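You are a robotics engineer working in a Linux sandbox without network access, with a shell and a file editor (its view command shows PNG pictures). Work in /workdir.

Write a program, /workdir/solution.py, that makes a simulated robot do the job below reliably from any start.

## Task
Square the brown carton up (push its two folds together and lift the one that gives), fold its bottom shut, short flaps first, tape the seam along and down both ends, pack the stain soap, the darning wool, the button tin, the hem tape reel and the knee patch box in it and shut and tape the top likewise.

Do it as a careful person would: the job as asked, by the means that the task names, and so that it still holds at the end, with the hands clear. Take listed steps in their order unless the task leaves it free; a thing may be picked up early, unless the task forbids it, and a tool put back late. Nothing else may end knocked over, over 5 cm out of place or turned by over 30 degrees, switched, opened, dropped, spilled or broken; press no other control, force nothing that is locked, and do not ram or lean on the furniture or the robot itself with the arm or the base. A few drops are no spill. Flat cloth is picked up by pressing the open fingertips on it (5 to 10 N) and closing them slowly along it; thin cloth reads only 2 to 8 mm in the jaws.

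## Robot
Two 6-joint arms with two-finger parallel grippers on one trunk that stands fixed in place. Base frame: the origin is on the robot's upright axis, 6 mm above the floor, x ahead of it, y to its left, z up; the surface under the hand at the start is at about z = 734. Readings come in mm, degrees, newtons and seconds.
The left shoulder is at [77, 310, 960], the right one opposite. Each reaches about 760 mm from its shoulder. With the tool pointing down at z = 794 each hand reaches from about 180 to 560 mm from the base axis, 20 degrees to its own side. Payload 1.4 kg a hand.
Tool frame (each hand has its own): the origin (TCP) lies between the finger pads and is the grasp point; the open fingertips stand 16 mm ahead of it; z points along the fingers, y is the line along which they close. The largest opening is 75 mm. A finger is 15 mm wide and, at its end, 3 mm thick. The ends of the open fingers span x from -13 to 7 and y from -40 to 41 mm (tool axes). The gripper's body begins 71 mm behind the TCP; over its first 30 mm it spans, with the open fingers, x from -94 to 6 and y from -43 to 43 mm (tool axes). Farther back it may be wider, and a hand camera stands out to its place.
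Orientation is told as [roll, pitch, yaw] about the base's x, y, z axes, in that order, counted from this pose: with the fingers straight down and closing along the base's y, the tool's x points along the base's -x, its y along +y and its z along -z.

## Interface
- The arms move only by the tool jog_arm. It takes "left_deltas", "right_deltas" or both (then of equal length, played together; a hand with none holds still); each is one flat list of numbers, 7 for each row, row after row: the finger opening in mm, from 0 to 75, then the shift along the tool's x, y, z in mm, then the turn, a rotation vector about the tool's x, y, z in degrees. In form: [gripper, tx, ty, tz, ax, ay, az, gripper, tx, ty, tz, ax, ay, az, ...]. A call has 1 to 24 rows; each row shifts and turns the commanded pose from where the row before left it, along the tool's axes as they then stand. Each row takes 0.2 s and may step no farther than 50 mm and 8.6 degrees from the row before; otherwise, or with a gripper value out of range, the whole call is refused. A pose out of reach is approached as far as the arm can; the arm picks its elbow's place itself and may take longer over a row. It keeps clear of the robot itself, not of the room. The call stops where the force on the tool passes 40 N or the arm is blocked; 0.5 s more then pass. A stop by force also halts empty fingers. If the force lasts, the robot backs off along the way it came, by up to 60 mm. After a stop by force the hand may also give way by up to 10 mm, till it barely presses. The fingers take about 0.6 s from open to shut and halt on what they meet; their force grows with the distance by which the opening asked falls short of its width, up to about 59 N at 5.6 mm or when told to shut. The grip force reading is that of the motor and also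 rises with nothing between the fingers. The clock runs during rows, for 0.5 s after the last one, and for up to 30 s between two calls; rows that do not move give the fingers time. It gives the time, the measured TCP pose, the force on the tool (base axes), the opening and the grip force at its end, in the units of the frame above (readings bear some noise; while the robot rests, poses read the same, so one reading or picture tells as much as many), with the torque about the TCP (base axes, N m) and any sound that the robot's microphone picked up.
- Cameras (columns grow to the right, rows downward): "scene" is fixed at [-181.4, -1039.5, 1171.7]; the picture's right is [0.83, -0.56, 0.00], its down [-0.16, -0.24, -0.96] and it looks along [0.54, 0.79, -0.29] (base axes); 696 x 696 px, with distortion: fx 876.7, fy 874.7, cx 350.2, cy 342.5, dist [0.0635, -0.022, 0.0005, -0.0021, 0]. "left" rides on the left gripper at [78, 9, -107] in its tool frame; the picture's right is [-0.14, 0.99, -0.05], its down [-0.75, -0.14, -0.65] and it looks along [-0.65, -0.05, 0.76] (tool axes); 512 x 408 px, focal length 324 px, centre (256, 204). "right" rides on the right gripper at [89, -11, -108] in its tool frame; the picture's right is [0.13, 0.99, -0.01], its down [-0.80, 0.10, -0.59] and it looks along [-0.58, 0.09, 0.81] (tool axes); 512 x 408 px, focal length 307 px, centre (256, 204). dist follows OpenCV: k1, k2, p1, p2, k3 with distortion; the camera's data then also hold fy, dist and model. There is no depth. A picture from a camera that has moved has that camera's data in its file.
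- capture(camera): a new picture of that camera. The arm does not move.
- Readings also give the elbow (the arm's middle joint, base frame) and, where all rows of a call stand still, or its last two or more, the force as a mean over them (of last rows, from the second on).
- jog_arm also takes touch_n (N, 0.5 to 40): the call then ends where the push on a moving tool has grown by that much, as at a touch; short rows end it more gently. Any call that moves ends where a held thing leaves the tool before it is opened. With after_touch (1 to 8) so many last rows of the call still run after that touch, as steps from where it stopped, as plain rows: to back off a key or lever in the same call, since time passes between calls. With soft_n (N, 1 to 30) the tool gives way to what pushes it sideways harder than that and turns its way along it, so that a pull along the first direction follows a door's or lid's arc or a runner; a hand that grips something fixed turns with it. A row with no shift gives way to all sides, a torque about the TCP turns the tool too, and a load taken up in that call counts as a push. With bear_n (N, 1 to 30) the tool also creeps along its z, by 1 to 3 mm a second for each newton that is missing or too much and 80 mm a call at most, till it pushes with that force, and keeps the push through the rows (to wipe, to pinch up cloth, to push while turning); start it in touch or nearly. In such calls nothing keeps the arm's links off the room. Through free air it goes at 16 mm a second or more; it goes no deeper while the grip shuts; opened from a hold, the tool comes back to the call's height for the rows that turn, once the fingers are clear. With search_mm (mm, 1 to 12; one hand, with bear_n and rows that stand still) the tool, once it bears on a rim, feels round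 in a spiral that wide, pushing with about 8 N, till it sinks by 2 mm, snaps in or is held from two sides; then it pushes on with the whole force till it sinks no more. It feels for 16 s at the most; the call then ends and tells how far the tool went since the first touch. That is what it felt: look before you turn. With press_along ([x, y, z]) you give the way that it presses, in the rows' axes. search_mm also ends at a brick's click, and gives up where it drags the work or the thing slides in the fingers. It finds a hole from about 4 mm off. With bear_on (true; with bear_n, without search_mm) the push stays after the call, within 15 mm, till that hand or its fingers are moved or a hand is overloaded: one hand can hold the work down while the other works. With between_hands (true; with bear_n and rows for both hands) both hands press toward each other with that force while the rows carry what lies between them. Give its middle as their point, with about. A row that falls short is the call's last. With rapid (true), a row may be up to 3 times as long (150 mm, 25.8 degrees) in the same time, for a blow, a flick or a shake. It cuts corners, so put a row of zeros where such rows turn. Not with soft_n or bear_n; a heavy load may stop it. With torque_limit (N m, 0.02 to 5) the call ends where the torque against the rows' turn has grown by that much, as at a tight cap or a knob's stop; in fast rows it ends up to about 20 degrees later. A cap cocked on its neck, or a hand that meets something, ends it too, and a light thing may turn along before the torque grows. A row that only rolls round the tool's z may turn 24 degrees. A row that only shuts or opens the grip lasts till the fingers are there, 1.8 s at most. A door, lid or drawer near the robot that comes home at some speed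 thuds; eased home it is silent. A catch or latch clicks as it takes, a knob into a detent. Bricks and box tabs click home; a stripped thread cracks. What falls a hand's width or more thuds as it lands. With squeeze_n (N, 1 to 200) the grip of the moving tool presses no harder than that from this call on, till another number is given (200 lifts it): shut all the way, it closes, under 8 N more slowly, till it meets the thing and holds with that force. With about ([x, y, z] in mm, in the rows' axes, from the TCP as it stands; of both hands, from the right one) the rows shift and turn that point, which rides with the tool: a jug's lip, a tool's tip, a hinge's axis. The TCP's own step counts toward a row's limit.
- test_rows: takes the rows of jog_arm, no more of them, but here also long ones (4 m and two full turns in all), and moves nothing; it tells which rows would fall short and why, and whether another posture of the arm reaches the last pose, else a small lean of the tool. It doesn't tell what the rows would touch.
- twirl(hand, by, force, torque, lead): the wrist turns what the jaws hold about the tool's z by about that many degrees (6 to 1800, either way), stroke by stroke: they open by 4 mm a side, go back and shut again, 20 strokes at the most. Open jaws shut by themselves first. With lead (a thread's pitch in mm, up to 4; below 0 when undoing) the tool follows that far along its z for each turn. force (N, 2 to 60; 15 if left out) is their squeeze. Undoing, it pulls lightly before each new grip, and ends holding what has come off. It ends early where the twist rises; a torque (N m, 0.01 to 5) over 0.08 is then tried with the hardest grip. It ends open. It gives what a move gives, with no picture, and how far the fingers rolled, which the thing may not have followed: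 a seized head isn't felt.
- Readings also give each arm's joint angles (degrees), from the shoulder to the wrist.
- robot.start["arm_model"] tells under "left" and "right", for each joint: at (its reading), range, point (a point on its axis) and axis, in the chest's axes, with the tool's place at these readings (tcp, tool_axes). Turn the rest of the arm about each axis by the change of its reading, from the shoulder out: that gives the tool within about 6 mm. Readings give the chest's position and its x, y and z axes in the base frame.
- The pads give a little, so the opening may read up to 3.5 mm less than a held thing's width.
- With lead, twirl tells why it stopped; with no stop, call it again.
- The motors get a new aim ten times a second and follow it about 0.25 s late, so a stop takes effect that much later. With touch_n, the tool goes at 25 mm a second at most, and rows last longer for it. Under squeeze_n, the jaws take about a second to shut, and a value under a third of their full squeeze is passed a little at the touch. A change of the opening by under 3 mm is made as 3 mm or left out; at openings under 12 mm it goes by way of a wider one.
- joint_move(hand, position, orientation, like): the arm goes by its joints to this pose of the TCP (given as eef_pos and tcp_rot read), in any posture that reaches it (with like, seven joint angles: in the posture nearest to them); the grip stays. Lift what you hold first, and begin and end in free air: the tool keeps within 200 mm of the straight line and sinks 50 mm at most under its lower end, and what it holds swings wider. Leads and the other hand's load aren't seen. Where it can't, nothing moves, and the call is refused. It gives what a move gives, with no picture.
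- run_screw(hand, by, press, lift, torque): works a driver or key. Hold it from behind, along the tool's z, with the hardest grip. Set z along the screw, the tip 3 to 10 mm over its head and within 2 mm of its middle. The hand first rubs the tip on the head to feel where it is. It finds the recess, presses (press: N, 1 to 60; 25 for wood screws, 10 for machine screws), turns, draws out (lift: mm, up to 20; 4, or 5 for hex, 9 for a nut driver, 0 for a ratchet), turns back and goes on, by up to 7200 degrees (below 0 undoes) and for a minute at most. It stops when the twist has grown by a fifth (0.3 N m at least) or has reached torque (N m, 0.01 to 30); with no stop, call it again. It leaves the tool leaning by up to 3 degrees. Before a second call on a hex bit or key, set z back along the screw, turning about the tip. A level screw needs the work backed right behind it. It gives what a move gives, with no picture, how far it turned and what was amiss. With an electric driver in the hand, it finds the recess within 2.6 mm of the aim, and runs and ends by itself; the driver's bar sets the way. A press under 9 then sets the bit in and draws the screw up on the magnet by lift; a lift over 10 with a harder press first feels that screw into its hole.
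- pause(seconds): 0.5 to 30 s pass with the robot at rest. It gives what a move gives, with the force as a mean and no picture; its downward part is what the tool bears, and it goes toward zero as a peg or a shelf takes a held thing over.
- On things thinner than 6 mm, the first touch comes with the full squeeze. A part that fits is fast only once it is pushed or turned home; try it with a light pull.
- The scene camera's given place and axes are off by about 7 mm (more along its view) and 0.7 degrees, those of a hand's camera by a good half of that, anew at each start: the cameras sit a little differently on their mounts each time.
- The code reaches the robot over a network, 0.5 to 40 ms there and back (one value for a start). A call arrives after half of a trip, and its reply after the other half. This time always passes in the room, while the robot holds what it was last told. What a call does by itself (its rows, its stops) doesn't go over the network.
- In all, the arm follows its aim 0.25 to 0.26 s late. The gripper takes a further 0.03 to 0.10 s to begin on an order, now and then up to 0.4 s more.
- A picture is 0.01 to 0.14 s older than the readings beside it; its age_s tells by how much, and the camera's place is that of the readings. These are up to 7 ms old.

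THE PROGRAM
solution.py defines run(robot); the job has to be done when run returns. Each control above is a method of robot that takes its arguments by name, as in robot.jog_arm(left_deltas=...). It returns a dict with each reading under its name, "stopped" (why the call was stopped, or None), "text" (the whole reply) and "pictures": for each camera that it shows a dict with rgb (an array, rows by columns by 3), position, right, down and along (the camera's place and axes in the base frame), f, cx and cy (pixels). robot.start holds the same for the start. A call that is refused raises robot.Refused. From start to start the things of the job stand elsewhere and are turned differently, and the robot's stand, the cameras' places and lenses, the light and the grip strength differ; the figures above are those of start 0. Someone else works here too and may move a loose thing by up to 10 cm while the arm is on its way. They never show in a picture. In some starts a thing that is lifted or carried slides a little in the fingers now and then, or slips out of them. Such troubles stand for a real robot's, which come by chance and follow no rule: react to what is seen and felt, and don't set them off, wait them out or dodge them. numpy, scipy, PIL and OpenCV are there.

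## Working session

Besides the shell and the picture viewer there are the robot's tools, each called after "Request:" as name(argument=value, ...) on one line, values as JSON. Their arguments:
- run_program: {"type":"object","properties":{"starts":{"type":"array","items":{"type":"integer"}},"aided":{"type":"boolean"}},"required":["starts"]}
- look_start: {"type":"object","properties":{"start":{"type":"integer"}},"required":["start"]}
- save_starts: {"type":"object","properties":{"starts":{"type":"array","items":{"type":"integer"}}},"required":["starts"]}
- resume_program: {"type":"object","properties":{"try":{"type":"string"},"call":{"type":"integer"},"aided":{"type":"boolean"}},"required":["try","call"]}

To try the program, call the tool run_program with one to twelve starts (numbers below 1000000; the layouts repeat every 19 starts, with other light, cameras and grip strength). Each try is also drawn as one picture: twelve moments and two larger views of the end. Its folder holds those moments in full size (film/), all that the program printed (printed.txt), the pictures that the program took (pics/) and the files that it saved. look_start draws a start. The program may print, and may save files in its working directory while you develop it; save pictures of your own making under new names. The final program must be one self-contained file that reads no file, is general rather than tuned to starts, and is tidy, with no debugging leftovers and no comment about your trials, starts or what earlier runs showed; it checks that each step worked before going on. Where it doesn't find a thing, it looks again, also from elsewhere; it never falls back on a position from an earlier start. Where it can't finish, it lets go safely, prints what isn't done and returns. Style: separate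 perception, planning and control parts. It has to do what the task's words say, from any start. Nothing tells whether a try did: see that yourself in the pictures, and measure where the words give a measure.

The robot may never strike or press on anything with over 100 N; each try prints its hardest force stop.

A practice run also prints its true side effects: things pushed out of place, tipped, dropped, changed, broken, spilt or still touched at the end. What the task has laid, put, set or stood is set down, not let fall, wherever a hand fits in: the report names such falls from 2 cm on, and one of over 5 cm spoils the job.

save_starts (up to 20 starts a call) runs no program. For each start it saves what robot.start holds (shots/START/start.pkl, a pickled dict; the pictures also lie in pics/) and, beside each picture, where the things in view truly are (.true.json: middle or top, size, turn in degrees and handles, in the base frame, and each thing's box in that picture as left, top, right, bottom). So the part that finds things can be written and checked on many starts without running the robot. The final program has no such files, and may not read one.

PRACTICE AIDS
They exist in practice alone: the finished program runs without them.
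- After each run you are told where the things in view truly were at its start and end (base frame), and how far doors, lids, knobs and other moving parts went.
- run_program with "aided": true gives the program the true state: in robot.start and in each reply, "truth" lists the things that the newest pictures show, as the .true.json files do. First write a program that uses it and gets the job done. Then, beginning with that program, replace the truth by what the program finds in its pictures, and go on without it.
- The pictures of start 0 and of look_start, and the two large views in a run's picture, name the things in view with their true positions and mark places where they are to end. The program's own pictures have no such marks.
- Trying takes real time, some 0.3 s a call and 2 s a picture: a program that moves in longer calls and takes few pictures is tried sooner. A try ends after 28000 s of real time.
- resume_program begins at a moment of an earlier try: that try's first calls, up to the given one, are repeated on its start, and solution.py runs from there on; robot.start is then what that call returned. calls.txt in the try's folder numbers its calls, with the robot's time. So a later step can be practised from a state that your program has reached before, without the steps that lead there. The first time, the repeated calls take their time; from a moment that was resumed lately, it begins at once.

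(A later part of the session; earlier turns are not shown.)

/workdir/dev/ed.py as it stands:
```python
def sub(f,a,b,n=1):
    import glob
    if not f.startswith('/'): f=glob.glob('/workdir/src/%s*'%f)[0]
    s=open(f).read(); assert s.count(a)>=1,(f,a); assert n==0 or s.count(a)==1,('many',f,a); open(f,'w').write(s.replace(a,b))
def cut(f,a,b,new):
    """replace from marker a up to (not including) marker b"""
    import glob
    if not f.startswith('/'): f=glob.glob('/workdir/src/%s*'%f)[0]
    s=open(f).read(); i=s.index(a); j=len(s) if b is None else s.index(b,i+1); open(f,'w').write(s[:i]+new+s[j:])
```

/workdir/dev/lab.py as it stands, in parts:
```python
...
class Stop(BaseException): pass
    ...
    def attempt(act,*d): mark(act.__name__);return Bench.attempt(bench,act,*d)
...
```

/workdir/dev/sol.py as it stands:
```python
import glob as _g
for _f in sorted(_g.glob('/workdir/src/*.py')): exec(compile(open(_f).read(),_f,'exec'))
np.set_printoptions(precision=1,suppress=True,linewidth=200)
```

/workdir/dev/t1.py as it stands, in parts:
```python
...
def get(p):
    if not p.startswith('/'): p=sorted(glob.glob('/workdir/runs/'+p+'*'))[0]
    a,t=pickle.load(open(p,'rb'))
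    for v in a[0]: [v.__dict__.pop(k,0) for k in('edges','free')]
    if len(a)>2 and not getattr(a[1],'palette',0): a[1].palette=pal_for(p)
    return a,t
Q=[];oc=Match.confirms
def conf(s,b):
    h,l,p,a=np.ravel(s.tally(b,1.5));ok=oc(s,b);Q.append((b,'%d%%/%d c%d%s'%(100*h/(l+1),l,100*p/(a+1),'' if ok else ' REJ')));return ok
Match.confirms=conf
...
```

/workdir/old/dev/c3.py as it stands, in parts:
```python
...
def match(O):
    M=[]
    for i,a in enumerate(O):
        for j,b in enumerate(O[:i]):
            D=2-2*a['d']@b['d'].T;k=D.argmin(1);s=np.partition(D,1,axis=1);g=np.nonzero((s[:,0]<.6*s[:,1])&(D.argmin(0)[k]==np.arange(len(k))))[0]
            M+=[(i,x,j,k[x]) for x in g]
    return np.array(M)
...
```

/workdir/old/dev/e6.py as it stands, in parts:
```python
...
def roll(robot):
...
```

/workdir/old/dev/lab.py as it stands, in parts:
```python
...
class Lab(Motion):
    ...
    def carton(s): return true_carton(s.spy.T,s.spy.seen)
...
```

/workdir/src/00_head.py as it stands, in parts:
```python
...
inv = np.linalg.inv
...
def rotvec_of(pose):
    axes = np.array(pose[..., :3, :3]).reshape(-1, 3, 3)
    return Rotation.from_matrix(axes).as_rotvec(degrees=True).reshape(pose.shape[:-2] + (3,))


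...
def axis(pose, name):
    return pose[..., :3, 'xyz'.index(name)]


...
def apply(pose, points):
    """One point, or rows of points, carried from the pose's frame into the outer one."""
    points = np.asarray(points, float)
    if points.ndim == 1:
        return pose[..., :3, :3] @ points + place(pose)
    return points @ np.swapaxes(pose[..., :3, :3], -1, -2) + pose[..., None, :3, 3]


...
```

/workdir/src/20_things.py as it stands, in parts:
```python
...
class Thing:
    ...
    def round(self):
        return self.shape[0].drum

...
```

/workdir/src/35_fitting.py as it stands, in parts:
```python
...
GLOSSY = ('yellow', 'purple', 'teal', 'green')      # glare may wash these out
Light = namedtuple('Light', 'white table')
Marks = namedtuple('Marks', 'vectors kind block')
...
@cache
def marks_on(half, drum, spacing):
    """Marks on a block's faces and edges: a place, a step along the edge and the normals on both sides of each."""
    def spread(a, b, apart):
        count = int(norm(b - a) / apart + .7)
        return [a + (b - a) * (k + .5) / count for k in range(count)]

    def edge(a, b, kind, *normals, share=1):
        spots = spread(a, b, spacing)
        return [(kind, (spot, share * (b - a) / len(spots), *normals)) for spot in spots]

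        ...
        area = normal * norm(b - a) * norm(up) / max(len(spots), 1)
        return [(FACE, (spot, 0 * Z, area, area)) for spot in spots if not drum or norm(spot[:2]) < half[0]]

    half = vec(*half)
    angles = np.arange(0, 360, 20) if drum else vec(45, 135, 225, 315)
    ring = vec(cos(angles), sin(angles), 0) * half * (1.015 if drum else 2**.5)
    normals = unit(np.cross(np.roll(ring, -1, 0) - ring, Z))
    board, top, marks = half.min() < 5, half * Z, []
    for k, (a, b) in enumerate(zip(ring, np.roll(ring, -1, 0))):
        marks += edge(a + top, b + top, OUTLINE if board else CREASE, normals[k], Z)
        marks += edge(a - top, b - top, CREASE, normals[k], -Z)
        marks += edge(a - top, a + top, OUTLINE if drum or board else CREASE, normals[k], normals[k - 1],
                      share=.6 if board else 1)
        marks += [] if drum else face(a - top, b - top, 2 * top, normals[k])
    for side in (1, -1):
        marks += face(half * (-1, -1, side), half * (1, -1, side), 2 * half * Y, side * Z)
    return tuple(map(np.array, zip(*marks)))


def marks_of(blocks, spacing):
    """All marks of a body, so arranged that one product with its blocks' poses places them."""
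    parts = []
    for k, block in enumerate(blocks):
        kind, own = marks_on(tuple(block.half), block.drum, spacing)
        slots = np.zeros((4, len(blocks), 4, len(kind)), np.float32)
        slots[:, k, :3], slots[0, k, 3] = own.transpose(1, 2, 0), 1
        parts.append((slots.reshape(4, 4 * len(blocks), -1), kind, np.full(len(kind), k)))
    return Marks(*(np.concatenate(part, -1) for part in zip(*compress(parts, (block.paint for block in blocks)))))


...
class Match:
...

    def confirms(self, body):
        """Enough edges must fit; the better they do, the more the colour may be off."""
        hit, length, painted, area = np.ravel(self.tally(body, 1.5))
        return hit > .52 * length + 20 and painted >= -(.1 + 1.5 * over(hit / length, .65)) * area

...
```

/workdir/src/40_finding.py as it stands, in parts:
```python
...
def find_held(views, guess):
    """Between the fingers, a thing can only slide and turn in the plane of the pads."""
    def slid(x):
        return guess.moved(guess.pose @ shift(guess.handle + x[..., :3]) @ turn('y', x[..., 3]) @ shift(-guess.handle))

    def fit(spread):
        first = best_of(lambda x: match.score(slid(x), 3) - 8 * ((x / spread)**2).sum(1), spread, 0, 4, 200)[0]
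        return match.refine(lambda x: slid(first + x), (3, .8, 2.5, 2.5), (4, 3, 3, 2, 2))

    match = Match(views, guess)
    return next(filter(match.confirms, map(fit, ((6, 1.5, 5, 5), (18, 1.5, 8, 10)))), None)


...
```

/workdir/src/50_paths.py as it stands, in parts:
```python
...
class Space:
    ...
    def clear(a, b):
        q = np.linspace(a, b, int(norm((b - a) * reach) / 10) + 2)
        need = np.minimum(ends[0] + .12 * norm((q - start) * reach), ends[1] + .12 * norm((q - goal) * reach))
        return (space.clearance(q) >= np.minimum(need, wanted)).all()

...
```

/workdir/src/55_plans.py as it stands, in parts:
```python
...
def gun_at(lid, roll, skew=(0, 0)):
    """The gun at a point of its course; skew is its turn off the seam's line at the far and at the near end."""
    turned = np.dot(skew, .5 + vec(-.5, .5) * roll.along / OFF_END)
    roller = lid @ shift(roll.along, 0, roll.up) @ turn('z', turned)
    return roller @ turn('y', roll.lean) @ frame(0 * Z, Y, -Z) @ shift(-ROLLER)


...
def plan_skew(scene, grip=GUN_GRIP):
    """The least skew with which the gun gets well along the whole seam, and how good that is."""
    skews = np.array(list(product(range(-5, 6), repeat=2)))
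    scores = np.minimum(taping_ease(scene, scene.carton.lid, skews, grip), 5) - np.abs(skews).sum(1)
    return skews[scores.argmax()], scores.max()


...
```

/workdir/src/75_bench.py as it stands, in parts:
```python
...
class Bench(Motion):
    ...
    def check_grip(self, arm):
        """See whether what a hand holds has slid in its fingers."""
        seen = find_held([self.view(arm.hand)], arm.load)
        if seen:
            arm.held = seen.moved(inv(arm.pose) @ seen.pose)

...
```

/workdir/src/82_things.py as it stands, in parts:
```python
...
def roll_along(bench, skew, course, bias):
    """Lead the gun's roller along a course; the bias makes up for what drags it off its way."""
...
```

View /workdir/view/a.png

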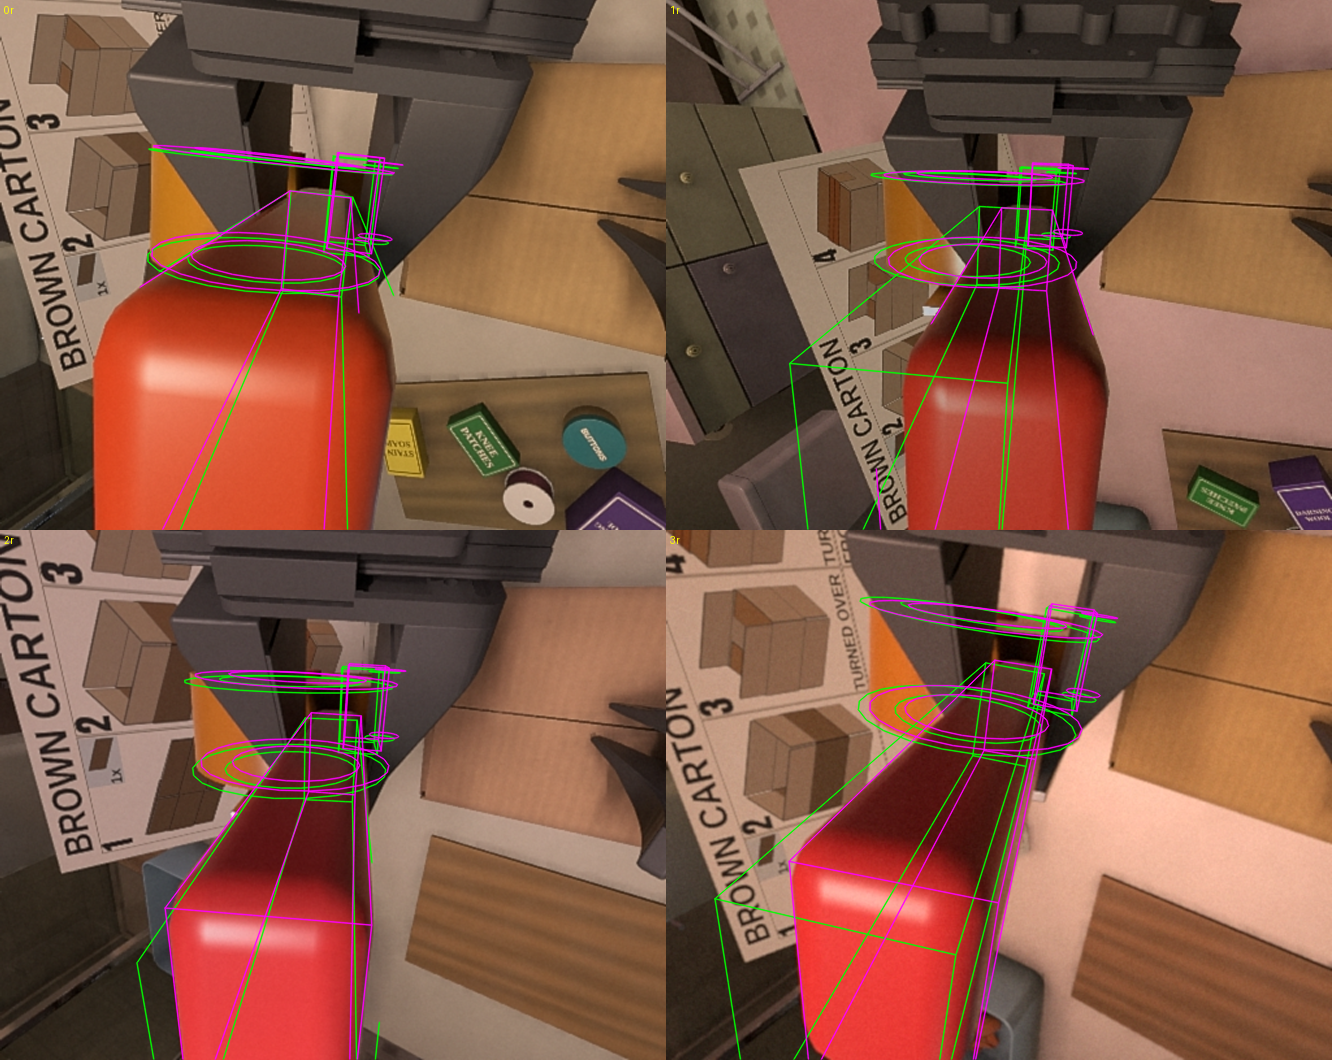

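```bash
cd /workdir && cat > dev/fh2.py <<'E'
from t1 import *
E=[]
for pat in sys.argv[1:]:
  for d in sorted(glob.glob('/workdir/runs/'+pat)):
    k=0
    for p in sorted(glob.glob(d+'/d_*find_held*')):
        a,t=get(p)
        if a[1].name!=GUN: continue
        if abs(axis(a[1].pose,'x')[2])>.55: continue
        Q.clear();r=sol.find_held(*a);f=r or Q[0][0];g=a[1]
        def e(b): return np.r_[apply(inv(t.pose)@b.pose,ROLLER)-ROLLER,rotvec_of(inv(t.pose)@b.pose)]
        print(p.split('/')[3][-3:],p.split('/')[4][3:6],'guess',I(e(g)),'fit',I(e(f)),'chg',I(np.r_[apply(inv(g.pose)@f.pose,ROLLER)-ROLLER,rotvec_of(inv(g.pose)@f.pose)[1]]),Q[-1][1]);E.append([e(g),e(f)])
E=np.array(E);print('mean',E.mean(0).round(1),'sd',E.std(0).round(1),sep='\n')
E
dev/py dev/fh2.py '08[013]_start*' '078_start*'; sed -n 1,60p src/00_head.py | grep -n "Block" ; grep -n "Block = " src/*
```

```text
mean
nan
sd
nan
src/00_head.py:135:Block = namedtuple('Block', 'pose half paint drum', defaults=(None, False))/workdir/dev/fh2.py:13: RuntimeWarning: Mean of empty slice.
  E=np.array(E);print('mean',E.mean(0).round(1),'sd',E.std(0).round(1),sep='\n')
numpy/_core/_methods.py:144: RuntimeWarning: invalid value encountered in scalar divide
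  ret = ret.dtype.type(ret / rcount)
numpy/_core/_methods.py:222: RuntimeWarning: Degrees of freedom <= 0 for slice
  ret = _var(a, axis=axis, dtype=dtype, out=out, ddof=ddof,
numpy/_core/_methods.py:180: RuntimeWarning: invalid value encountered in divide
  arrmean = um.true_divide(arrmean, div, out=arrmean,
numpy/_core/_methods.py:214: RuntimeWarning: invalid value encountered in scalar divide
  ret = ret.dtype.type(ret / rcount)
```

```bash
cd /workdir && sed -i "s/if abs(axis(a\[1\].pose,'x')\[2\])>.55: continue/if apply(a[1].pose,ROLLER)[0]<520: continue/" dev/fh2.py && dev/py dev/fh2.py '08[013]_start*' '078_start*'
```

```text
126 341 guess [6 7 13 1 -2 0] fit [-4 4 13 1 -2 0] chg [-11 -3 0 1] 67%/563 c0
127 303 guess [0 -6 22 0 -7 -2] fit [2 -3 6 0 -2 -2] chg [0 3 -16 5] 63%/517 c0
129 321 guess [-3 -10 1 1 -2 0] fit [-3 -10 0 1 -1 0] chg [0 0 -1 1] 64%/574 c0
132 340 guess [4 -1 2 1 -1 0] fit [2 0 3 1 -1 0] chg [-3 1 1 1] 78%/490 c0
133 307 guess [6 -1 2 0 0 0] fit [1 0 4 0 -1 0] chg [-4 1 2 0] 74%/537 c0
134 313 guess [5 -2 8 0 -2 -1] fit [7 -2 3 0 -1 -1] chg [1 0 -5 2] 54%/814 c0
134 832 guess [4 -5 7 1 -3 -1] fit [6 -5 1 1 0 -1] chg [2 1 -6 2] 36%/818 c0 REJ
135 303 guess [6 -3 7 -1 -2 0] fit [6 -3 4 -1 0 0] chg [-1 -1 -3 1] 44%/1002 c0 REJ
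135 787 guess [4 -5 3 0 -2 0] fit [6 -5 0 0 0 0] chg [2 0 -3 1] 47%/996 c0 REJ
136 326 guess [5 -2 5 0 -2 0] fit [-2 -2 6 0 -1 0] chg [-7 0 1 1] 67%/539 c0
136 810 guess [-4 -2 6 1 -2 0] fit [3 -2 6 1 -1 0] chg [7 -1 0 1] 58%/830 c0
137 303 guess [3 -1 4 0 -1 0] fit [2 0 4 0 -1 0] chg [-1 1 0 0] 59%/752 c0
137 824 guess [4 -2 5 0 -1 0] fit [3 -1 3 0 0 0] chg [-1 1 -2 1] 55%/770 c0
138 320 guess [7 -1 4 -1 -1 0] fit [6 -1 3 -1 0 0] chg [-1 0 -2 1] 47%/1155 c0 REJ
138 829 guess [6 -3 5 -2 -1 0] fit [6 -2 2 -2 0 0] chg [0 1 -3 1] 33%/1087 c0 REJ
139 303 guess [3 -3 3 -1 0 -1] fit [-2 -6 5 -1 0 -1] chg [-6 -3 2 0] 77%/752 c0
139 817 guess [4 -3 6 0 -1 -1] fit [0 -5 6 0 -1 -1] chg [-4 -2 0 0] 81%/753 c0
140 318 guess [-5 -3 15 -1 -4 -1] fit [4 -3 4 -1 -1 -1] chg [8 1 -11 3] 55%/814 c0
140 881 guess [-3 -4 12 0 -3 -1] fit [4 -4 4 0 -1 -1] chg [7 1 -9 3] 57%/827 c0
141 314 guess [7 -3 3 1 -1 0] fit [2 -3 3 1 -1 0] chg [-4 0 1 0] 71%/636 c0
141 844 guess [7 -7 4 0 -1 -1] fit [5 -7 4 0 0 -1] chg [-2 0 0 0] 71%/582 c0
144 321 guess [3 -3 13 1 -5 -1] fit [2 -3 3 1 -1 -1] chg [-2 0 -11 4] 54%/402 c0 REJ
144 825 guess [7 -5 1 0 -1 -1] fit [-1 -7 5 0 -1 -1] chg [-8 -2 4 0] 73%/552 c0
148 325 guess [-4 -9 13 -1 -4 0] fit [-4 -9 4 -1 -1 0] chg [-1 0 -9 3] 51%/776 c0 REJ
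148 896 guess [-4 -8 9 0 -4 0] fit [-3 -9 3 0 -1 0] chg [0 0 -6 2] 53%/743 c0 REJ
mean
[[ 2.8 -3.4  7.  -0.  -2.1 -0.4]
 [ 1.8 -3.5  3.9 -0.  -0.7 -0.4]]
sd
[[4.  3.3 5.1 0.7 1.6 0.5]
 [3.5 3.2 2.4 0.7 0.5 0.5]]
```

```bash
cd /workdir && cp -r src /tmp/src082 && cp -r src old/src082 && dev/py dev/t1.py '08[13]_start*/d_*find_thing' 2>&1 | grep gun > /tmp/gun_before.txt; cat > /tmp/e.py <<'E'
import sys; sys.path.insert(0,'/workdir/dev')
from ed import *
sub('35','def marks_on(half, drum, spacing):','def marks_on(half, drum, rounded, spacing):')
sub('35','''    for k, (a, b) in enumerate(zip(ring, np.roll(ring, -1, 0))):
        marks += edge(a + top, b + top, OUTLINE if board else CREASE, normals[k], Z)
        marks += edge(a - top, b - top, CREASE, normals[k], -Z)
        marks += edge(a - top, a + top, OUTLINE if drum or board else CREASE, normals[k], normals[k - 1],''','''    crease = OUTLINE if rounded else CREASE
    for k, (a, b) in enumerate(zip(ring, np.roll(ring, -1, 0))):
        marks += edge(a + top, b + top, OUTLINE if board else crease, normals[k], Z)
        marks += edge(a - top, b - top, crease, normals[k], -Z)
        marks += edge(a - top, a + top, OUTLINE if drum or board else crease, normals[k], normals[k - 1],''')
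sub('35','marks_on(tuple(block.half), block.drum, spacing)',"marks_on(tuple(block.half), block.drum, block.paint in MOULDED and not block.drum, spacing)")
sub('35',"Light = namedtuple","MOULDED = ('red',)                                  # rounded, so that only the outline shows\nLight = namedtuple")
E
python3 /tmp/e.py; dev/py dev/fh2.py '08[013]_start*' '078_start*' | cut -c1-8,30-; dev/py dev/t1.py '08[13]_start*/d_*find_thing' 2>&1 | grep gun > /tmp/gun_after.txt; paste /tmp/gun_before.txt <(cut -d' ' -f3- /tmp/gun_after.txt)
```

```text
126 341  fit [-5 4 13 1 -2 0] chg [-11 -3 1 0] 73%/570 c0
127 303 2] fit [2 -3 6 0 -2 -2] chg [0 3 -16 5] 63%/517 c0
129 321 0] fit [-3 -10 0 1 -1 0] chg [0 0 -1 1] 64%/574 c0
132 340  fit [6 0 1 1 0 0] chg [2 1 -1 1] 68%/613 c0
133 307 fit [1 0 4 0 -1 0] chg [-4 1 2 0] 74%/537 c0
134 313 ] fit [7 -2 3 0 -1 -1] chg [1 0 -5 2] 69%/646 c0
134 832 ] fit [6 -5 1 1 0 -1] chg [2 1 -6 2] 68%/636 c0
135 303 ] fit [6 -3 0 -1 1 0] chg [0 0 -7 3] 47%/707 c0 REJ
135 787  fit [7 -5 1 0 0 0] chg [2 0 -3 1] 58%/660 c0
136 326  fit [-2 -2 6 0 -1 0] chg [-7 0 1 1] 69%/613 c0
136 810 ] fit [-2 -2 7 1 -1 0] chg [3 -1 1 1] 61%/676 c0
137 303  fit [5 0 3 0 -1 0] chg [2 1 -1 0] 70%/590 c0
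137 824  fit [5 -1 2 0 0 0] chg [1 1 -3 1] 71%/600 c0
138 320 ] fit [7 -1 3 -1 -1 0] chg [0 1 -2 1] 62%/780 c0
138 829 ] fit [7 -1 3 -2 0 0] chg [1 1 -2 1] 64%/819 c0
139 303 ] fit [1 -4 5 -1 -1 -1] chg [-2 -1 2 -1] 72%/624 c0
139 817 ] fit [0 -5 6 0 -1 -1] chg [-4 -2 0 0] 72%/578 c0
140 318  -1] fit [4 -3 4 -1 -1 -1] chg [8 1 -11 3] 70%/641 c0
140 881 -1] fit [4 -4 5 0 -1 -1] chg [7 1 -8 3] 72%/662 c0
141 314  fit [4 -3 3 1 0 0] chg [-3 0 0 0] 72%/616 c0
141 844 ] fit [4 -7 4 0 0 -1] chg [-3 0 0 0] 74%/596 c0
144 321 1] fit [2 -3 3 1 -1 -1] chg [-2 0 -11 4] 57%/338 c0 REJ
144 825 ] fit [-1 -7 5 0 -1 -1] chg [-8 -2 4 0] 73%/552 c0
148 325  0] fit [3 -9 2 -1 0 0] chg [6 0 -12 4] 65%/616 c0
148 896 ] fit [5 -9 1 0 -1 0] chg [8 0 -9 3] 68%/592 c0
mean
[[ 2.8 -.4]
 [ 2.9 -.4]]
sd
[[4.  3.
 [3.4 3.
081:134/300 0.3s gun[-5 -2 -4]y2 82%/1111 c99	gun[-5 -2 -4]y1 84%/988 c99
081:134/818 0.3s gun[-4 0 -4]y2 84%/1099 c99	gun[-4 0 -4]y2 85%/980 c98
081:135/290 0.3s gun[-3 1 -4]y1 81%/1065 c99	gun[-3 1 -4]y1 83%/937 c99
081:135/774 0.3s gun[-4 1 -3]y1 83%/1034 c99	gun[-4 1 -3]y1 84%/921 c99
081:136/313 0.2s gun[-6 -1 -3]y1 83%/1491 c99	gun[-6 -1 -3]y1 83%/1296 c99
081:136/796 0.3s gun[-6 -1 -3]y1 83%/1487 c99	gun[-6 -1 -3]y1 84%/1288 c99
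081:137/290 0.3s gun[-3 0 -6]y1 83%/975 c95	gun[-3 0 -6]y1 84%/852 c95
081:137/811 0.3s gun[-3 0 -6]y1 84%/990 c95	gun[-4 0 -6]y1 84%/873 c95
081:138/307 0.3s gun[-6 1 -6]y2 80%/1220 c95	gun[-6 2 -6]y1 82%/1086 c95
081:138/815 0.3s gun[-6 1 -6]y2 77%/1152 c95	gun[-6 1 -6]y2 79%/1039 c95
081:139/289 0.2s gun[-3 -1 -6]y1 82%/1163 c97	gun[-3 -1 -6]y1 85%/1036 c97
081:139/804 0.3s gun[-4 -1 -4]y1 83%/988 c97	gun[-4 -1 -4]y1 85%/839 c96
081:140/305 0.3s gun[-5 1 -5]y2 83%/1343 c99	gun[-5 1 -4]y1 86%/1156 c99
081:140/868 0.3s gun[-5 0 -5]y1 81%/1333 c98	gun[-5 0 -4]y1 85%/1149 c98
081:141/301 0.3s gun[-7 1 -6]y1 80%/1052 c97	gun[-7 1 -6]y0 84%/928 c97
081:141/830 0.3s gun[-7 0 -6]y1 81%/1052 c97	gun[-7 0 -6]y1 84%/933 c97
083:144/308 0.3s gun[-3 -1 -6]y2 81%/1278 c99	gun[-3 -1 -6]y2 84%/1156 c98
083:144/812 0.3s gun[-3 -1 -6]y1 81%/1216 c98	gun[-3 -1 -6]y1 84%/1107 c98
083:148/311 0.3s gun[-3 -2 -7]y1 80%/1219 c98	gun[-3 -2 -7]y1 82%/1066 c96
083:148/882 0.3s gun[-4 -1 -6]y1 77%/929 c97	gun[-5 -1 -6]y1 80%/852 c96
```

```bash
cd /workdir && dev/py dev/t1.py '08[013]_start*/d_*find_held' 2>&1 | grep -v gun > /tmp/fh.txt; wc -l /tmp/fh.txt; grep REJ /tmp/fh.txt
```

```text
70 /tmp/fh.txt
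```

```bash
cd /workdir && cat > /tmp/e.py <<'E'
import sys; sys.path.insert(0,'/workdir/dev')
from ed import *
sub('35','''    def confirms(self, body):''','''    def confirms(self, body, share=.52):''')
sub('35','hit > .52 * length + 20','hit > share * length + 20')
sub('40','''    return next(filter(match.confirms, map(fit, ((6, 1.5, 5, 5), (18, 1.5, 8, 10)))), None)''','''    fits = fit((6, 1.5, 5, 5)), fit((18, 1.5, 8, 10))
    return next((found for share in (.52, .38) for found in fits if match.confirms(found, share)), None)''')
E
python3 /tmp/e.py; dev/py dev/fh2.py '08[013]_start*' '078_start*' | tail -7; cat dev/rips.py; dev/g 083 144 316 345 | cut -c1-230
```

```text
import sys,glob,re,numpy as np
for f in sorted(sum((glob.glob('/workdir/runs/%s/log.txt'%p) for p in sys.argv[1].split(',')),[])):
    L=open(f).read().split('\n');out=[];C=None;heard=''
    for l in L:
        m=re.search(r'C\[(\S+) (\S+) (\S+)\] y(\S+)',l)
        if m and ('==' not in l): C=list(map(float,m.groups()))
        if l.startswith('  #'): heard='*'*('rip' in l)+'S'*('snap' in l);continue
        if 'roll_alo' in l and 'held' in l:
            p=np.array(re.search(r'R\[([^]]*)\]',l)[1].split(),float)+np.array(re.search(r'held\[([^]]*)\]',l)[1].split(),float)
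            a=np.radians(C[3]);u=np.array([np.cos(a),np.sin(a)]);u*=-np.sign(u[0]);d=p[:2]-C[:2]
            al,up=d@u,p[2]-C[2]-52.5
            out.append(('%d'%up if al<-119 and up<0 else '%d'%al if 8<up<16 else '%d/%d'%(al,up))+heard)
        elif out and 'find_held' in l: print(f[14:26],' '.join(out[int(sys.argv[2]):int(sys.argv[3])]));out=[]
        heard=''
316 take:27 R[390 -588 745] m[-1 0 6] F[-2 2 8] g22 held[3 1 7]
317 take:27 R[387 -584 754] m[3 -4 1] F[0 1 8] g22 held[3 2 6]
318 take:28 R[391 -586 827] m[-1 -1 -1] F[0 1 7] g22 held[1 1 6]
320 go:48 R[564 -180 1082] m[1 -3 0] F[0 -1 4] g22 held[-2 1 4]
321 == find_held None 
      true [591 -197 1058] y10 was [593 -198 1054] y-3
322 roll_alo:71 R[594 -197 860] m[4 -4 1] F[1 0 4] g22 held[-1 1 5]
323 roll_alo:71 R[589 -198 868] m[-4 -1 -7] F[-1 0 4] g22 held[-1 4 4]
324 roll_alo:71 R[587 -196 869] m[-2 -4 -7] F[-5 0 4] g22 held[-1 2 5]
325 roll_alo:71 R[586 -195 875] m[0 -4 -7] F[-5 0 6] g22 held[-1 1 4]
326 roll_alo:71 R[585 -196 892] m[1 -4 -13] F[-4 0 4] g22 held[-2 2 4]
327 roll_alo:71 R[585 -196 889] m[1 -4 1] F[-5 0 5] g22 held[-2 1 3]
328 roll_alo:71 R[584 -195 903] m[2 -5 -3] F[-4 0 5] g22 held[0 1 5]
329 roll_alo:71 R[587 -199 916] m[-1 -1 -1] F[0 0 4] g22 held[-1 1 5]
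330 roll_alo:71 R[582 -201 940] m[-1 1 -6] F[0 0 4] g22 held[0 1 5]
331 roll_alo:71 R[551 -197 930] m[13 -3 7] F[0 0 4] g22 held[-1 1 5]
332 roll_alo:71 C[461 -194 865] y178 u[91 90 93 90] R[546 -194 925] m[12 -5 -3] F[0 0 0] g22 held[-2 1 4]
333 roll_alo:71 C[461 -194 865] y178 u[92 90 94 90] R[547 -193 927] m[9 -6 -4] F[0 1 -7] g22 held[-1 1 3]
334 roll_alo:71 C[461 -194 865] y178 u[92 90 96 90] R[545 -193 926] m[-1 -5 -3] F[-1 0 -7] g22 held[-1 1 3]
335 roll_alo:71 R[529 -194 925] m[2 -4 -2] F[-1 -1 -6] g22 held[-1 2 3]
336 roll_alo:71 R[529 -194 925] m[2 -4 -2] F[1 -1 -6] g22 held[-1 2 3]
337 draw:112 L[465 -200 926] m[-4 5 -13] F[1 -1 -8] g21
338 draw:113 L[448 -181 928] m[-2 1 0] F[1 -1 -2] g21
  # 339 ['heard: rip']
339 draw:114 C[461 -195 865] y178 u[92 90 92 90] L[508 -138 931] m[-5 -1 -1] F[-1 0 0] g0
340 draw:115 L[511 -146 923] m[-8 7 -11] F[-1 1 -1] g0
341 draw:116 L[510 -146 926] m[-7 7 -14] F[-1 2 -19] g0
  # 342 ['heard: rip']
342 roll_alo:71 R[518 -201 926] m[-2 4 -3] F[-2 0 -6] g22 held[-1 1 2]
  # 343 ['heard: rip']
343 roll_alo:71 R[491 -199 927] m[0 3 -3] F[-2 0 -6] g22 held[-1 2 1]
  # 344 ['heard: rip']
344 roll_alo:71 R[458 -194 927] m[3 -1 -2] F[-1 0 -7] g22 held[0 1 1]
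  # 345 ['heard: rip']
345 roll_alo:71 R[432 -193 928] m[-1 -1 -3] F[-2 0 -6] g22 held[-1 1 0]Traceback (most recent call last):
  File "/workdir/dev/fh2.py", line 10, in <module>
    Q.clear();r=sol.find_held(*a);f=r or Q[0][0];g=a[1]
                ~~~~~~~~~~~~~^^^^
  File "/workdir/src/40_finding.py", line 137, in find_held
    return next((found for share in (.52, .38) for found in fits if match.confirms(found, share)), None)
  File "/workdir/src/40_finding.py", line 137, in <genexpr>
    return next((found for share in (.52, .38) for found in fits if match.confirms(found, share)), None)
                                                                    ~~~~~~~~~~~~~~^^^^^^^^^^^^^^
TypeError: conf() takes 2 positional arguments but 3 were given
```

```bash
cd /workdir && sed -i 's/^def conf(s,b):/def conf(s,b,*m):/; s/ok=oc(s,b);/ok=oc(s,b,*m);/' dev/t1.py && dev/py dev/fh2.py '08[013]_start*' '078_start*' | tail -10; cat dev/lab.py; ls dev/y*.py; cat dev/y3.py 2>/dev/null
```

```text
144 321 guess [3 -3 13 1 -5 -1] fit [2 -3 3 1 -1 -1] chg [-2 0 -11 4] 53%/351 c0
144 825 guess [7 -5 1 0 -1 -1] fit [-1 -7 5 0 -1 -1] chg [-8 -2 4 0] 73%/552 c0
148 325 guess [-4 -9 13 -1 -4 0] fit [3 -9 2 -1 0 0] chg [6 0 -12 4] 65%/616 c0
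148 896 guess [-4 -8 9 0 -4 0] fit [5 -9 1 0 -1 0] chg [8 0 -9 3] 68%/592 c0
mean
[[ 2.8 -3.4  7.  -0.  -2.1 -0.4]
 [ 2.9 -3.4  3.5 -0.  -0.7 -0.4]]
sd
[[4.  3.3 5.1 0.7 1.6 0.5]
 [3.4 3.2 2.8 0.7 0.6 0.5]]
"""dev harness: truth-backed finders, logs, dumps, marks for resuming, dry runs"""
import glob,sys,os,pickle,json,time,traceback,copy
import sol
from sol import *
def I(v): return '['+' '.join('%d'%x for x in np.round(np.ravel(v)))+']'
WALLS=('right','back','left','front')
TRUE={GUN:'red tape gun',TRAY:'goods board'}
def true_carton(T,seen,flipped=False):
    g=lambda n:seen.get(n,{}).get('now',0)
    th=[T[n]['now'] if n!='back wall' else 180-T[n]['now'] for n in('right wall','left wall','back wall') if n in T] or [g('right wall')]
    c=Carton(np.eye(4),float(np.mean(th)),tuple(g(w+' bottom flap') for w in WALLS),tuple(g(w+' top flap') for w in WALLS));A=[];B=[]
    for k,w in enumerate(WALLS):
        n='brown carton' if k==3 else w+' wall'
        if n in T: A.append(place(c.wall(k)));B.append(T[n]['centre'])
        for lo,e in enumerate((' bottom flap',' top flap')):
            if w+e in T: A+=[place(c.flap(k,None,lo)),place(c.flap_block(k,None,lo).pose)];B+=[T[w+e]['pivot'],T[w+e]['centre']]
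    if len(A)<4: return None if T is seen else true_carton(seen,seen,flipped)
    A,B=np.array(A),np.array(B);R=spin(Rotation.align_vectors(B-B.mean(0),A-A.mean(0))[0].as_rotvec(degrees=True));c=replace(c,pose=shift(B.mean(0))@R@shift(-A.mean(0)))
    return c.other_end() if flipped else c
def half_turned(c):
    r=lambda a:(a[2],a[3],a[0],a[1]);return Carton(c.pose@turn('z',180),c.corner,r(c.upper),r(c.lower))
def like(c,g):
    if c is None: return None
    return max((c,half_turned(c),c.other_end(),half_turned(c.other_end())),key=lambda o:np.trace((inv(g.pose)@o.pose)[:3,:3])-np.abs(np.r_[o.lower]-g.lower).sum()/60)
def true_thing(T,name,guess=None):
    t=T.get(TRUE.get(name,name))
    if t is None: return None
    yaw=t['yaw']+(90 if t['size'][1]>t['size'][0]+5 else 0)
    if guess is None or t['tilt']<2: 
        if guess is not None and name!=GUN: yaw=heading(guess.pose)+wrap(yaw-heading(guess.pose),180)*(not SHAPES[name][0].drum)
        return Thing(name,shift(t['centre'])@turn('z',yaw))
    G=guess.pose
    if name!=GUN: return Thing(name,shift(t['centre']-place(G))@G)
    from scipy.optimize import least_squares
    def res(x):
        P=G@shift(x[:3])@spin(x[3:]);return np.r_[place(P)-t['centre'],apply(P,HANDLE)-t['handles'][0],wrap(heading(P)-t['yaw'])*norm(P[:2,0]),acos(P[2,2])-t['tilt'],x[3:]*.02]
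    x=least_squares(res,np.zeros(6)).x;return Thing(name,G@shift(x[:3])@spin(x[3:]))
def cs(c): return 'none' if c is None else 'C%s y%.0f t%.0f sq%.0f u%s'%(I(place(c.pose)),heading(c.pose),acos(c.pose[2,2]),c.corner,I(c.upper))+(' l'+I(c.lower) if np.abs(wrap(np.r_[c.lower],90)).max()>3 else '')
def ts(t): return 'none' if t is None else '%s y%.0f'%(I(place(t.pose)),heading(t.pose))
class Spy:
    def __init__(s,robot,P): s.rb=robot;s.start=robot.start;s.r=dict(robot.start);s.n=0;s.Refused=getattr(robot,'Refused',KeyError);s.seen={};s.T={};s.P=P;s.up(s.r)
    def up(s,r):
        if 'truth' in r: s.T={t['name'].replace('brown carton ',''):t for t in r['truth']};s.seen.update(s.T)
    def __getattr__(s,name):
        def f(**k):
            r=getattr(s.rb,name)(**k);s.n+=1;s.r.update(r);s.up(r)
            ex=[l for l in r['text'].split('\n') if l and not l.startswith(('time','left_','right_','chest','left joints allow','right joints allow','taken','stops so far'))]
            if ex: s.P('  #',s.n,ex)
            return r
        return f
class Stop(BaseException): pass
FINDERS=('find_scene','find_carton','find_thing','find_held','still_there')
def run(robot,real=(),resume=None,until=None,calls=10**6,snap=True,first=None,last=None):
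    dry=isinstance(robot,Dry);f=robot.out if dry else open('log.txt','w');t0=time.time()
    lagf=None if dry else open('lag.txt','w')
    def P(*a): print(*a,file=f,flush=True)
    spy=Spy(robot,P);aided='truth' in robot.start;state=dict(step=0);real=FINDERS if real=='all' else real
    def say(*a):
        P('!!',*a)
        if not dry: print(spy.n,*a)
    sol.print=say
    if not dry and robot.start.get('time',9)>1:
        S=robot.start
        def far(p):
            A=pickle.load(open(p,'rb'))['bench']['arms'];return sum(norm(place(A[h].read_pose)-S[h+'_eef_pos']) if h+'_eef_pos' in S else norm(place(A[h].read_pose@A[h].told_mount)-S['pictures'][h]['position']) if h in S['pictures'] else 0 for h in HANDS)
        resume=min(glob.glob('/workdir/runs/%s*/s_*.pkl'%(resume or '')),key=far);P('resumed',resume,far(resume))
        st=pickle.load(open(resume,'rb'));bench=Bench.__new__(Bench);bench.__dict__.update(st['bench'],robot=spy,at_work=(),wary=True);spy.n=st['n'];spy.seen={**st['seen'],**spy.seen};state=st['state']
        for h,a in bench.arms.items():
            if 'cal' in st: SHOULDER[h],ZERO[h]=st['cal'][0][h],st['cal'][1][h]
            else: ZERO[h],a.sag=a.zero,np.zeros(6)
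    else: bench=Bench(spy)
    def tc(g=None):
        g=g or (bench.scene and bench.scene.carton)
        if dry and g: return replace(g,taped=g.shut)
        c=true_carton(spy.T,spy.seen) if aided and not dry else None
        return like(c,g) if g else c
    def t_scene(views):
        if dry: return robot.scene
        things={n:true_thing(spy.seen,n) for n in SHAPES}
        return Scene(float(spy.seen['brown carton']['foot_top_z'][0]),true_carton(spy.seen,spy.seen),things) if all(things.values()) else None
    def t_thing(views,scene,g,*a): return g if dry else true_thing(spy.seen,g.name,g)
    def t_still(views,scene,body,*a):
        t=tc() if isinstance(body,Carton) else t_thing(views,scene,body);return t
    truth=dict(find_scene=t_scene,find_carton=lambda v,s,g,*a:tc(g[0]),find_thing=t_thing,find_held=lambda v,g:t_thing(v,0,g),still_there=t_still)
    def finder(name):
        own=ORIG.get(name)
        def g(*a):
            t=truth[name](*a) if aided else None;c0=time.process_time()
            for v in a[0]: v.__dict__.pop('edges',0)
            if not dry: pickle.dump((a,t),open('d_%04d_%s.pkl'%(spy.n,name),'wb'))
            r=own(*a) if name in real else t
            sh=lambda x:cs(x) if isinstance(x,Carton) else ts(x) if isinstance(x,Thing) else '%.1f %s %s'%(x.floor,cs(x.carton),[ts(q) for q in x.things.values()]) if isinstance(x,Scene) else x
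            P(spy.n,'==',name,sh(r),*(['(%.1fs)'%(time.process_time()-c0)] if name in real else []),*(['\n      true',sh(t)] if name in real and aided else []),*(['was',ts(a[1])] if name=='find_held' else []));return r
        return g
    for name in FINDERS: setattr(sol,name,finder(name))
    def cal(views):
        if dry: return {h:robot.rng.normal(size=15)*USUAL_ERRORS*(robot.k>18) for h in HANDS}
        pickle.dump(views,open('d_%04d_calibrate.pkl'%spy.n,'wb'));e=ORIG['calibrate'](views);P('cal',e);return e
    sol.calibrate=cal
    def take_(b,thing,pick):
        if dry: robot.width[pick.hand]=thing.width
        return ORIG['take'](b,thing,pick)
    sol.take=take_
    def mark(tag):
        P('MARK',spy.n,tag,'sim %.0f real %.0f'%(spy.r.get('time',0),time.time()-t0))
        if not dry: pickle.dump(dict(bench={k:v for k,v in bench.__dict__.items() if k!='robot' and not callable(v)},n=spy.n,seen=spy.seen,state=state,cal=(dict(SHOULDER),dict(ZERO))),open('s_%04d.pkl'%spy.n,'wb'))
        else: pickle.dump(bench.scene,open('/workdir/view/dry/%s_%d.pkl'%(robot.k,spy.n),'wb'))
        if spy.n>calls or until and (until==tag or until=='%d%s'%(state['step'],tag)): raise Stop
    def play(moves,**k):
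        fr=sys._getframe(1)
        while fr.f_code.co_name in('move','push','hold','travel'): fr=fr.f_back
        try: Motion.play(bench,moves,**k)
        finally:
            o=[spy.n,'%s:%d'%(fr.f_code.co_name[:8],fr.f_lineno)]
            if aided and not dry and bench.scene:
                c=cs(tc((bench.scene.doubts+[None])[0]))
                if c!=state.get('c'): o.append(c)
                state['c']=c
            for h in moves:
                a=bench.arms[h]
                if not dry: print(spy.n,int(h=='right'),int(fr.f_code.co_name in('go','park')),a.weight,*np.round(np.r_[a.read,a.lag,a.slack,a.push],3),file=lagf,flush=True)
                o+=[h[0].upper()+I(a.tip)]+(['q'+I(inverse(h,a.aim))] if dry else ['m'+I(a.miss),'F'+I(a.force),'g%.0f'%a.gap])
                if a.held and aided and not dry:
                    g=a.held.moved(a.pose@a.held.pose);t=true_thing(spy.T,g.name,g)
                    if t: o.append('held'+I(place(t.pose)-place(g.pose)))
                    if t and fr.f_code.co_name=='roll_along':
                        G=inv(tc().lid)@t.pose;o.append('T%s lean %.0f yaw %.0f roll %.0f'%(I(apply(G,ROLLER)),atan2(-G[0,0],-G[2,0]),90-acos(G[0,2]),90-acos(G[2,2])))
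            P(*o)
    bench.play=play
    def attempt(act,*d): mark(act.__name__);return Bench.attempt(bench,act,*d)
    bench.attempt=attempt
    def pack_(b,name): mark(name);return ORIG['pack'](b,name)
    sol.pack=pack_
    def stepper(k,fn):
        def g(b): state['step']=k;mark('step');fn(b)
        return g
    sol.STEPS=[(w,stepper(k,fn)) for k,(w,fn) in enumerate(ORIG['STEPS'])][state['step']:];sol.Bench=lambda r:bench
    try:
        if first: exec(open('/workdir/dev/'+first).read() if first.endswith('.py') else first,dict(vars(sol),b=bench,bench=bench,Stop=Stop,P=P,spy=spy,mark=mark,I=I))
        sol.run(spy)
        if last: exec(open('/workdir/dev/'+last).read(),dict(vars(sol),b=bench,P=P))
    except Stop: P('stopped')
    except Exception: P(traceback.format_exc());print(traceback.format_exc()[-600:])
    sol.Bench=Bench;P('END',spy.n,'sim %.0f real %.0f cpu %.0f'%(spy.r.get('time',0),time.time()-t0,time.process_time()))
ORIG=dict(vars(sol))
def why(space,tools):
    """which limit binds at each pose"""
    for T in np.reshape(tools,(-1,4,4)):
        q=inverse(space.hand,T);c,r=arm_balls(space.hand,q,space.carried);B=BODY+space.blocks;D=np.array([(block_distance(c,[b])-r).reshape(-1,len(r)).min(0) for b in B]);i,j=np.unravel_index(D.argmin(),D.shape)
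        print(space.hand[0],I(place(T)),'q',I(q),'room %.0f floor %.0f block %.0f (#%d %s ball %s) all %.0f'%(joint_room(q),(c[:,2]-r).min()-space.floor,D.min(),i,B[i].paint,I(space.carried[j]) if j<len(space.carried) else j-len(space.carried),space.clearance(q)))
def verbose():
    def settle(score,spread,start,what,at_least=-6,**k):
        x,best=best_of(score,spread,np.array(start,float),**k);print(what,x,'%.1f'%best);e=Space.ease
        def ease(s,t,enough=15): why(s,t);return e(s,t,enough)
        Space.ease=ease;score(x[None]);Space.ease=e;return x
    sol.settle=settle
class Dry:
    def __init__(s,k,out):
        s.out=out;s.k=k;s.rng=np.random.default_rng(k);k%=19;s.start=pickle.load(open(f'/workdir/shots/{k}/start.pkl','rb'));T={}
        for c in['scene','left','right']:
            for t in json.load(open(f'/workdir/shots/{k}/pics/000_{c}.true.json'))['things']: T.setdefault(t['name'].replace('brown carton ',''),t)
        fs=[g for g in glob.glob('/workdir/runs/*/d_*_find_scene.pkl') if int(g.split('start')[1].split('/')[0])%19==k];fs=[t for t in(pickle.load(open(g,'rb'))[1] for g in fs[:3]) if t]
        if fs: s.scene=Scene(fs[0].floor,fs[0].carton,fs[0].things)
        else:
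            c=true_carton(T,T);z=round(c.left_fold[2,3]);th={n:true_thing(T,n) for n in SHAPES};p=np.mean([T[n]['centre'] for n in GOODS if n in T],0);g=apply(c.left_fold,(530,0,29));print('missing',[n for n in th if not th[n]],file=out)
            th[GUN]=th[GUN] or Thing(GUN,shift(np.clip(g[0]-40,400,510),*g[1:])@turn('z',-15));th[TRAY]=th[TRAY] or Thing(TRAY,shift(*p[:2],z+3))
            s.scene=Scene(z,c,{n:t or Thing(n,shift(p+(0,120,0))) for n,t in th.items()})
        s.start['truth']=list(T.values());s.a={h:Arm(h,s.start) for h in HANDS};s.c={h:s.a[h].command for h in HANDS};s.r=dict(s.start);s.width=dict(left=3,right=3)
    def reply(s,**k):
        fr=sys._getframe(1)
        while fr and fr.f_code.co_name!='roll_along': fr=fr.f_back
        r=s.r;r.update(text='taken heard snap' if fr and fr.f_locals['roll'] in CUTTING[2:] else 'taken',stopped=None,pictures={});r['time']+=.5+.2*max(len(k.get(h+'_deltas',[])) for h in HANDS)/7
        for h in HANDS:
            for d in np.reshape(k.get(h+'_deltas',[]),(-1,7)):
                assert 0<=d[0]<=75 and np.isfinite(d).all(),d
                s.c[h]=T=s.c[h]@shift(d[1:4])@spin(d[4:]);a=told_joints(h,T);g=1 if h=='right' else -1
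                if d[0]>r[h+'_opening']+1 and r[h+'_opening']==s.width[h]: s.width[h]=3
                r[h+'_opening']=max(d[0],s.width[h])
                r[h+'_eef_pos']=list(place(T));r[h+'_tcp_rot']=list(Rotation.from_matrix((T@turn('y',180))[:3,:3]).as_euler('xyz',degrees=True));r[h+'_joint angles']=[g*a[0],a[1],0,a[2]+90,a[3],90-g*a[4],g*a[5]]
            C=s.c[h]@s.a[h].told_mount;r['pictures'][h]=dict(s.start['pictures'][h],position=place(C),along=axis(C,'z'),right=axis(C,'x'))
        return r
    jog_arm=pause=capture=joint_move=reply
if __name__=='__main__':
    os.makedirs('/workdir/view/dry',exist_ok=True);row=Arm.row;sol.FRICTION=sol.FRICTION*1e-3;sol.DRAG=sol.DRAG*0
    def free(s,aim,opening,push): s.weight=0;return row(s,aim,opening,0*push)
    Arm.row=free
    for k in sys.argv[1:]:
        t=time.time();fn='/workdir/view/dry/%s.txt'%k;run(Dry(int(k),open(fn,'w')));L=open(fn).read().split('\n');bad=[l[3:] for l in L if l.startswith('!!')]
        print(k,L[-2],'%.0fs'%(time.time()-t),[b[-70:] for b in dict.fromkeys(bad)],flush=True)
dev/y1.py
```

```bash
cd /workdir
cat > dev/y2.py <<'E'
import sol
def draw(bench):
    scene,left,right=bench.scene,bench.left,bench.right
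    lid=scene.carton.lid
    bench.go('right', gun_at(lid, READY, plan_skew(scene, inv(right.held.pose))[0]) @ inv(right.held.pose))
    bench.check_grip(right)
    right.point = apply(right.held.pose, ROLLER)
    for sk,pr,ln in ((7,5.5,19),(5,3,19),(5,5.5,19),(5,9,19),(0,1.5,19),(0,3,19),(0,5.5,19)):
        bench.heard=''
        course=[Roll(-138,-49,ln,0),Roll(-OFF_END,-49,ln,1),Roll(-OFF_END,-48,ln,pr),*(Roll(-OFF_END,u,ln,pr,90) for u in(-42,-31,-20,-10)),Roll(-142,-5,24,0)]
        P('TEST',sk,pr,ln)
        try: roll_along(bench,(sk,0),course,0*Z)
        except Trouble as t: P(t)
        P('HEARD',repr(bench.heard))
        if 'rip' in bench.heard: break
    raise Stop
sol.draw_the_tape=draw
sol.put_back=lambda *a:0
b.attempt(tape_the_seam);raise Stop
E
dev/use "real='all',first='y2.py',resume='083_start144'"
```

```text
(no output)
```

Request:
resume_program(try="083_start144", call=298, aided=true)

```text
start 144: the program ran to its end; ended at 734 s after 45 calls; force stops 0; side effects: parcel gun is still touched; picture: runs/097_start144/film.png
truly, at the start (base frame, mm): brown carton middle [471.0, -161.0, 741.0], turned -97.0 degrees; stain soap middle [602.0, 121.0, 759.0], turned 18.0 degrees; brown carton inside top [426.0, -155.0, 817.0], turned -97.0 degrees; darning wool middle [381.0, 121.0, 765.0], turned -23.0 degrees; button tin middle [416.0, 40.0, 758.0], turned 132.0 degrees; hem tape reel middle [458.0, 134.0, 759.0], turned -48.0 degrees; knee patch box middle [514.0, 86.0, 756.0], turned 134.0 degrees; goods board middle [486.0, 107.0, 742.0], turned -69.0 degrees; brown carton left bottom flap middle [391.0, -115.0, 747.0], turned to 0.0 degrees (shut 90.0, open 0.0); brown carton front bottom flap middle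 [382.0, -150.0, 741.0], turned to 0.0 degrees (shut 90.0, open 0.0); brown carton back bottom flap middle [364.0, -298.0, 750.0], turned to 0.0 degrees (shut 90.0, open 0.0); brown carton left wall middle [475.0, -126.0, 747.0], turned to 2.0 degrees (shut 90.0, open 0.0); brown carton right bottom flap middle [363.0, -334.0, 743.0], turned to -0.0 degrees (shut 90.0, open 0.0); brown carton back wall middle [452.0, -309.0, 750.0], turned to 178.0 degrees (shut 90.0, open 0.0); brown carton right wall middle [447.0, -344.0, 743.0], turned to 2.0 degrees (shut 90.0, open 0.0); brown carton left top flap middle [559.0, -136.0, 747.0], turned to 0.0 degrees (shut 90.0, open 0.0)
truly, at the end (base frame, mm): brown carton middle [452.0, -105.0, 865.0], turned 180.0 degrees; stain soap middle [602.0, 123.0, 759.0], turned 17.0 degrees; brown carton inside top [452.0, -182.0, 910.0], turned 180.0 degrees; darning wool middle [382.0, 129.0, 765.0], turned -24.0 degrees; button tin middle [414.0, 48.0, 758.0], turned 130.0 degrees; hem tape reel middle [459.0, 140.0, 759.0], turned -49.0 degrees; knee patch box middle [513.0, 91.0, 756.0], turned 132.0 degrees; brown carton back bottom flap middle [445.0, -228.0, 939.0], turned to 53.1 degrees (shut 90.0, open 0.0); brown carton front bottom flap middle [452.0, -136.0, 939.0], turned to 53.2 degrees (shut 90.0, open 0.0); red tape gun middle [590.0, -197.0, 1109.0], turned 3.0 degrees; brown carton left bottom flap middle [522.0, -181.0, 911.0], turned to 92.0 degrees (shut 90.0, open 0.0); brown carton right bottom flap middle [375.0, -184.0, 911.0], turned to 91.2 degrees (shut 90.0, open 0.0); brown carton back wall middle [445.0, -259.0, 865.0], turned to 92.6 degrees (shut 90.0, open 0.0); brown carton left wall middle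 [560.0, -182.0, 865.0], turned to 87.4 degrees (shut 90.0, open 0.0); brown carton right wall middle [337.0, -182.0, 865.0], turned to 87.4 degrees (shut 90.0, open 0.0); brown carton back top flap middle [445.0, -258.0, 777.0], turned to 1.0 degrees (shut 90.0, open 0.0)
truly, parts that move: brown carton left bottom flap turns from 90 (shut) to 0 (open) degrees: 0 at the start, 0 to 92.1 on the way, 92 at the end; brown carton front bottom flap turns from 90 (shut) to 0 (open) degrees: 0 at the start, 0 to 90.4 on the way, 53.2 at the end; brown carton back bottom flap turns from 90 (shut) to 0 (open) degrees: 0 at the start, 0 to 90.2 on the way, 53.1 at the end; brown carton left wall turns from 90 (shut) to 0 (open) degrees: 2 at the start, 2 to 87.6 on the way, 87.4 at the end; brown carton right bottom flap turns from 90 (shut) to 0 (open) degrees: -0 at the start, -0 to 91.2 on the way, 91.2 at the end; brown carton back wall turns from 90 (shut) to 0 (open) degrees: 178 at the start, 92.5 to 178 on the way, 92.6 at the end; brown carton right wall turns from 90 (shut) to 0 (open) degrees: 2 at the start, 2 to 87.5 on the way, 87.4 at the end; brown carton left top flap turns from 90 (shut) to 0 (open) degrees: 0 at the start, 0 to 0 on the way, 0 at the end
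```

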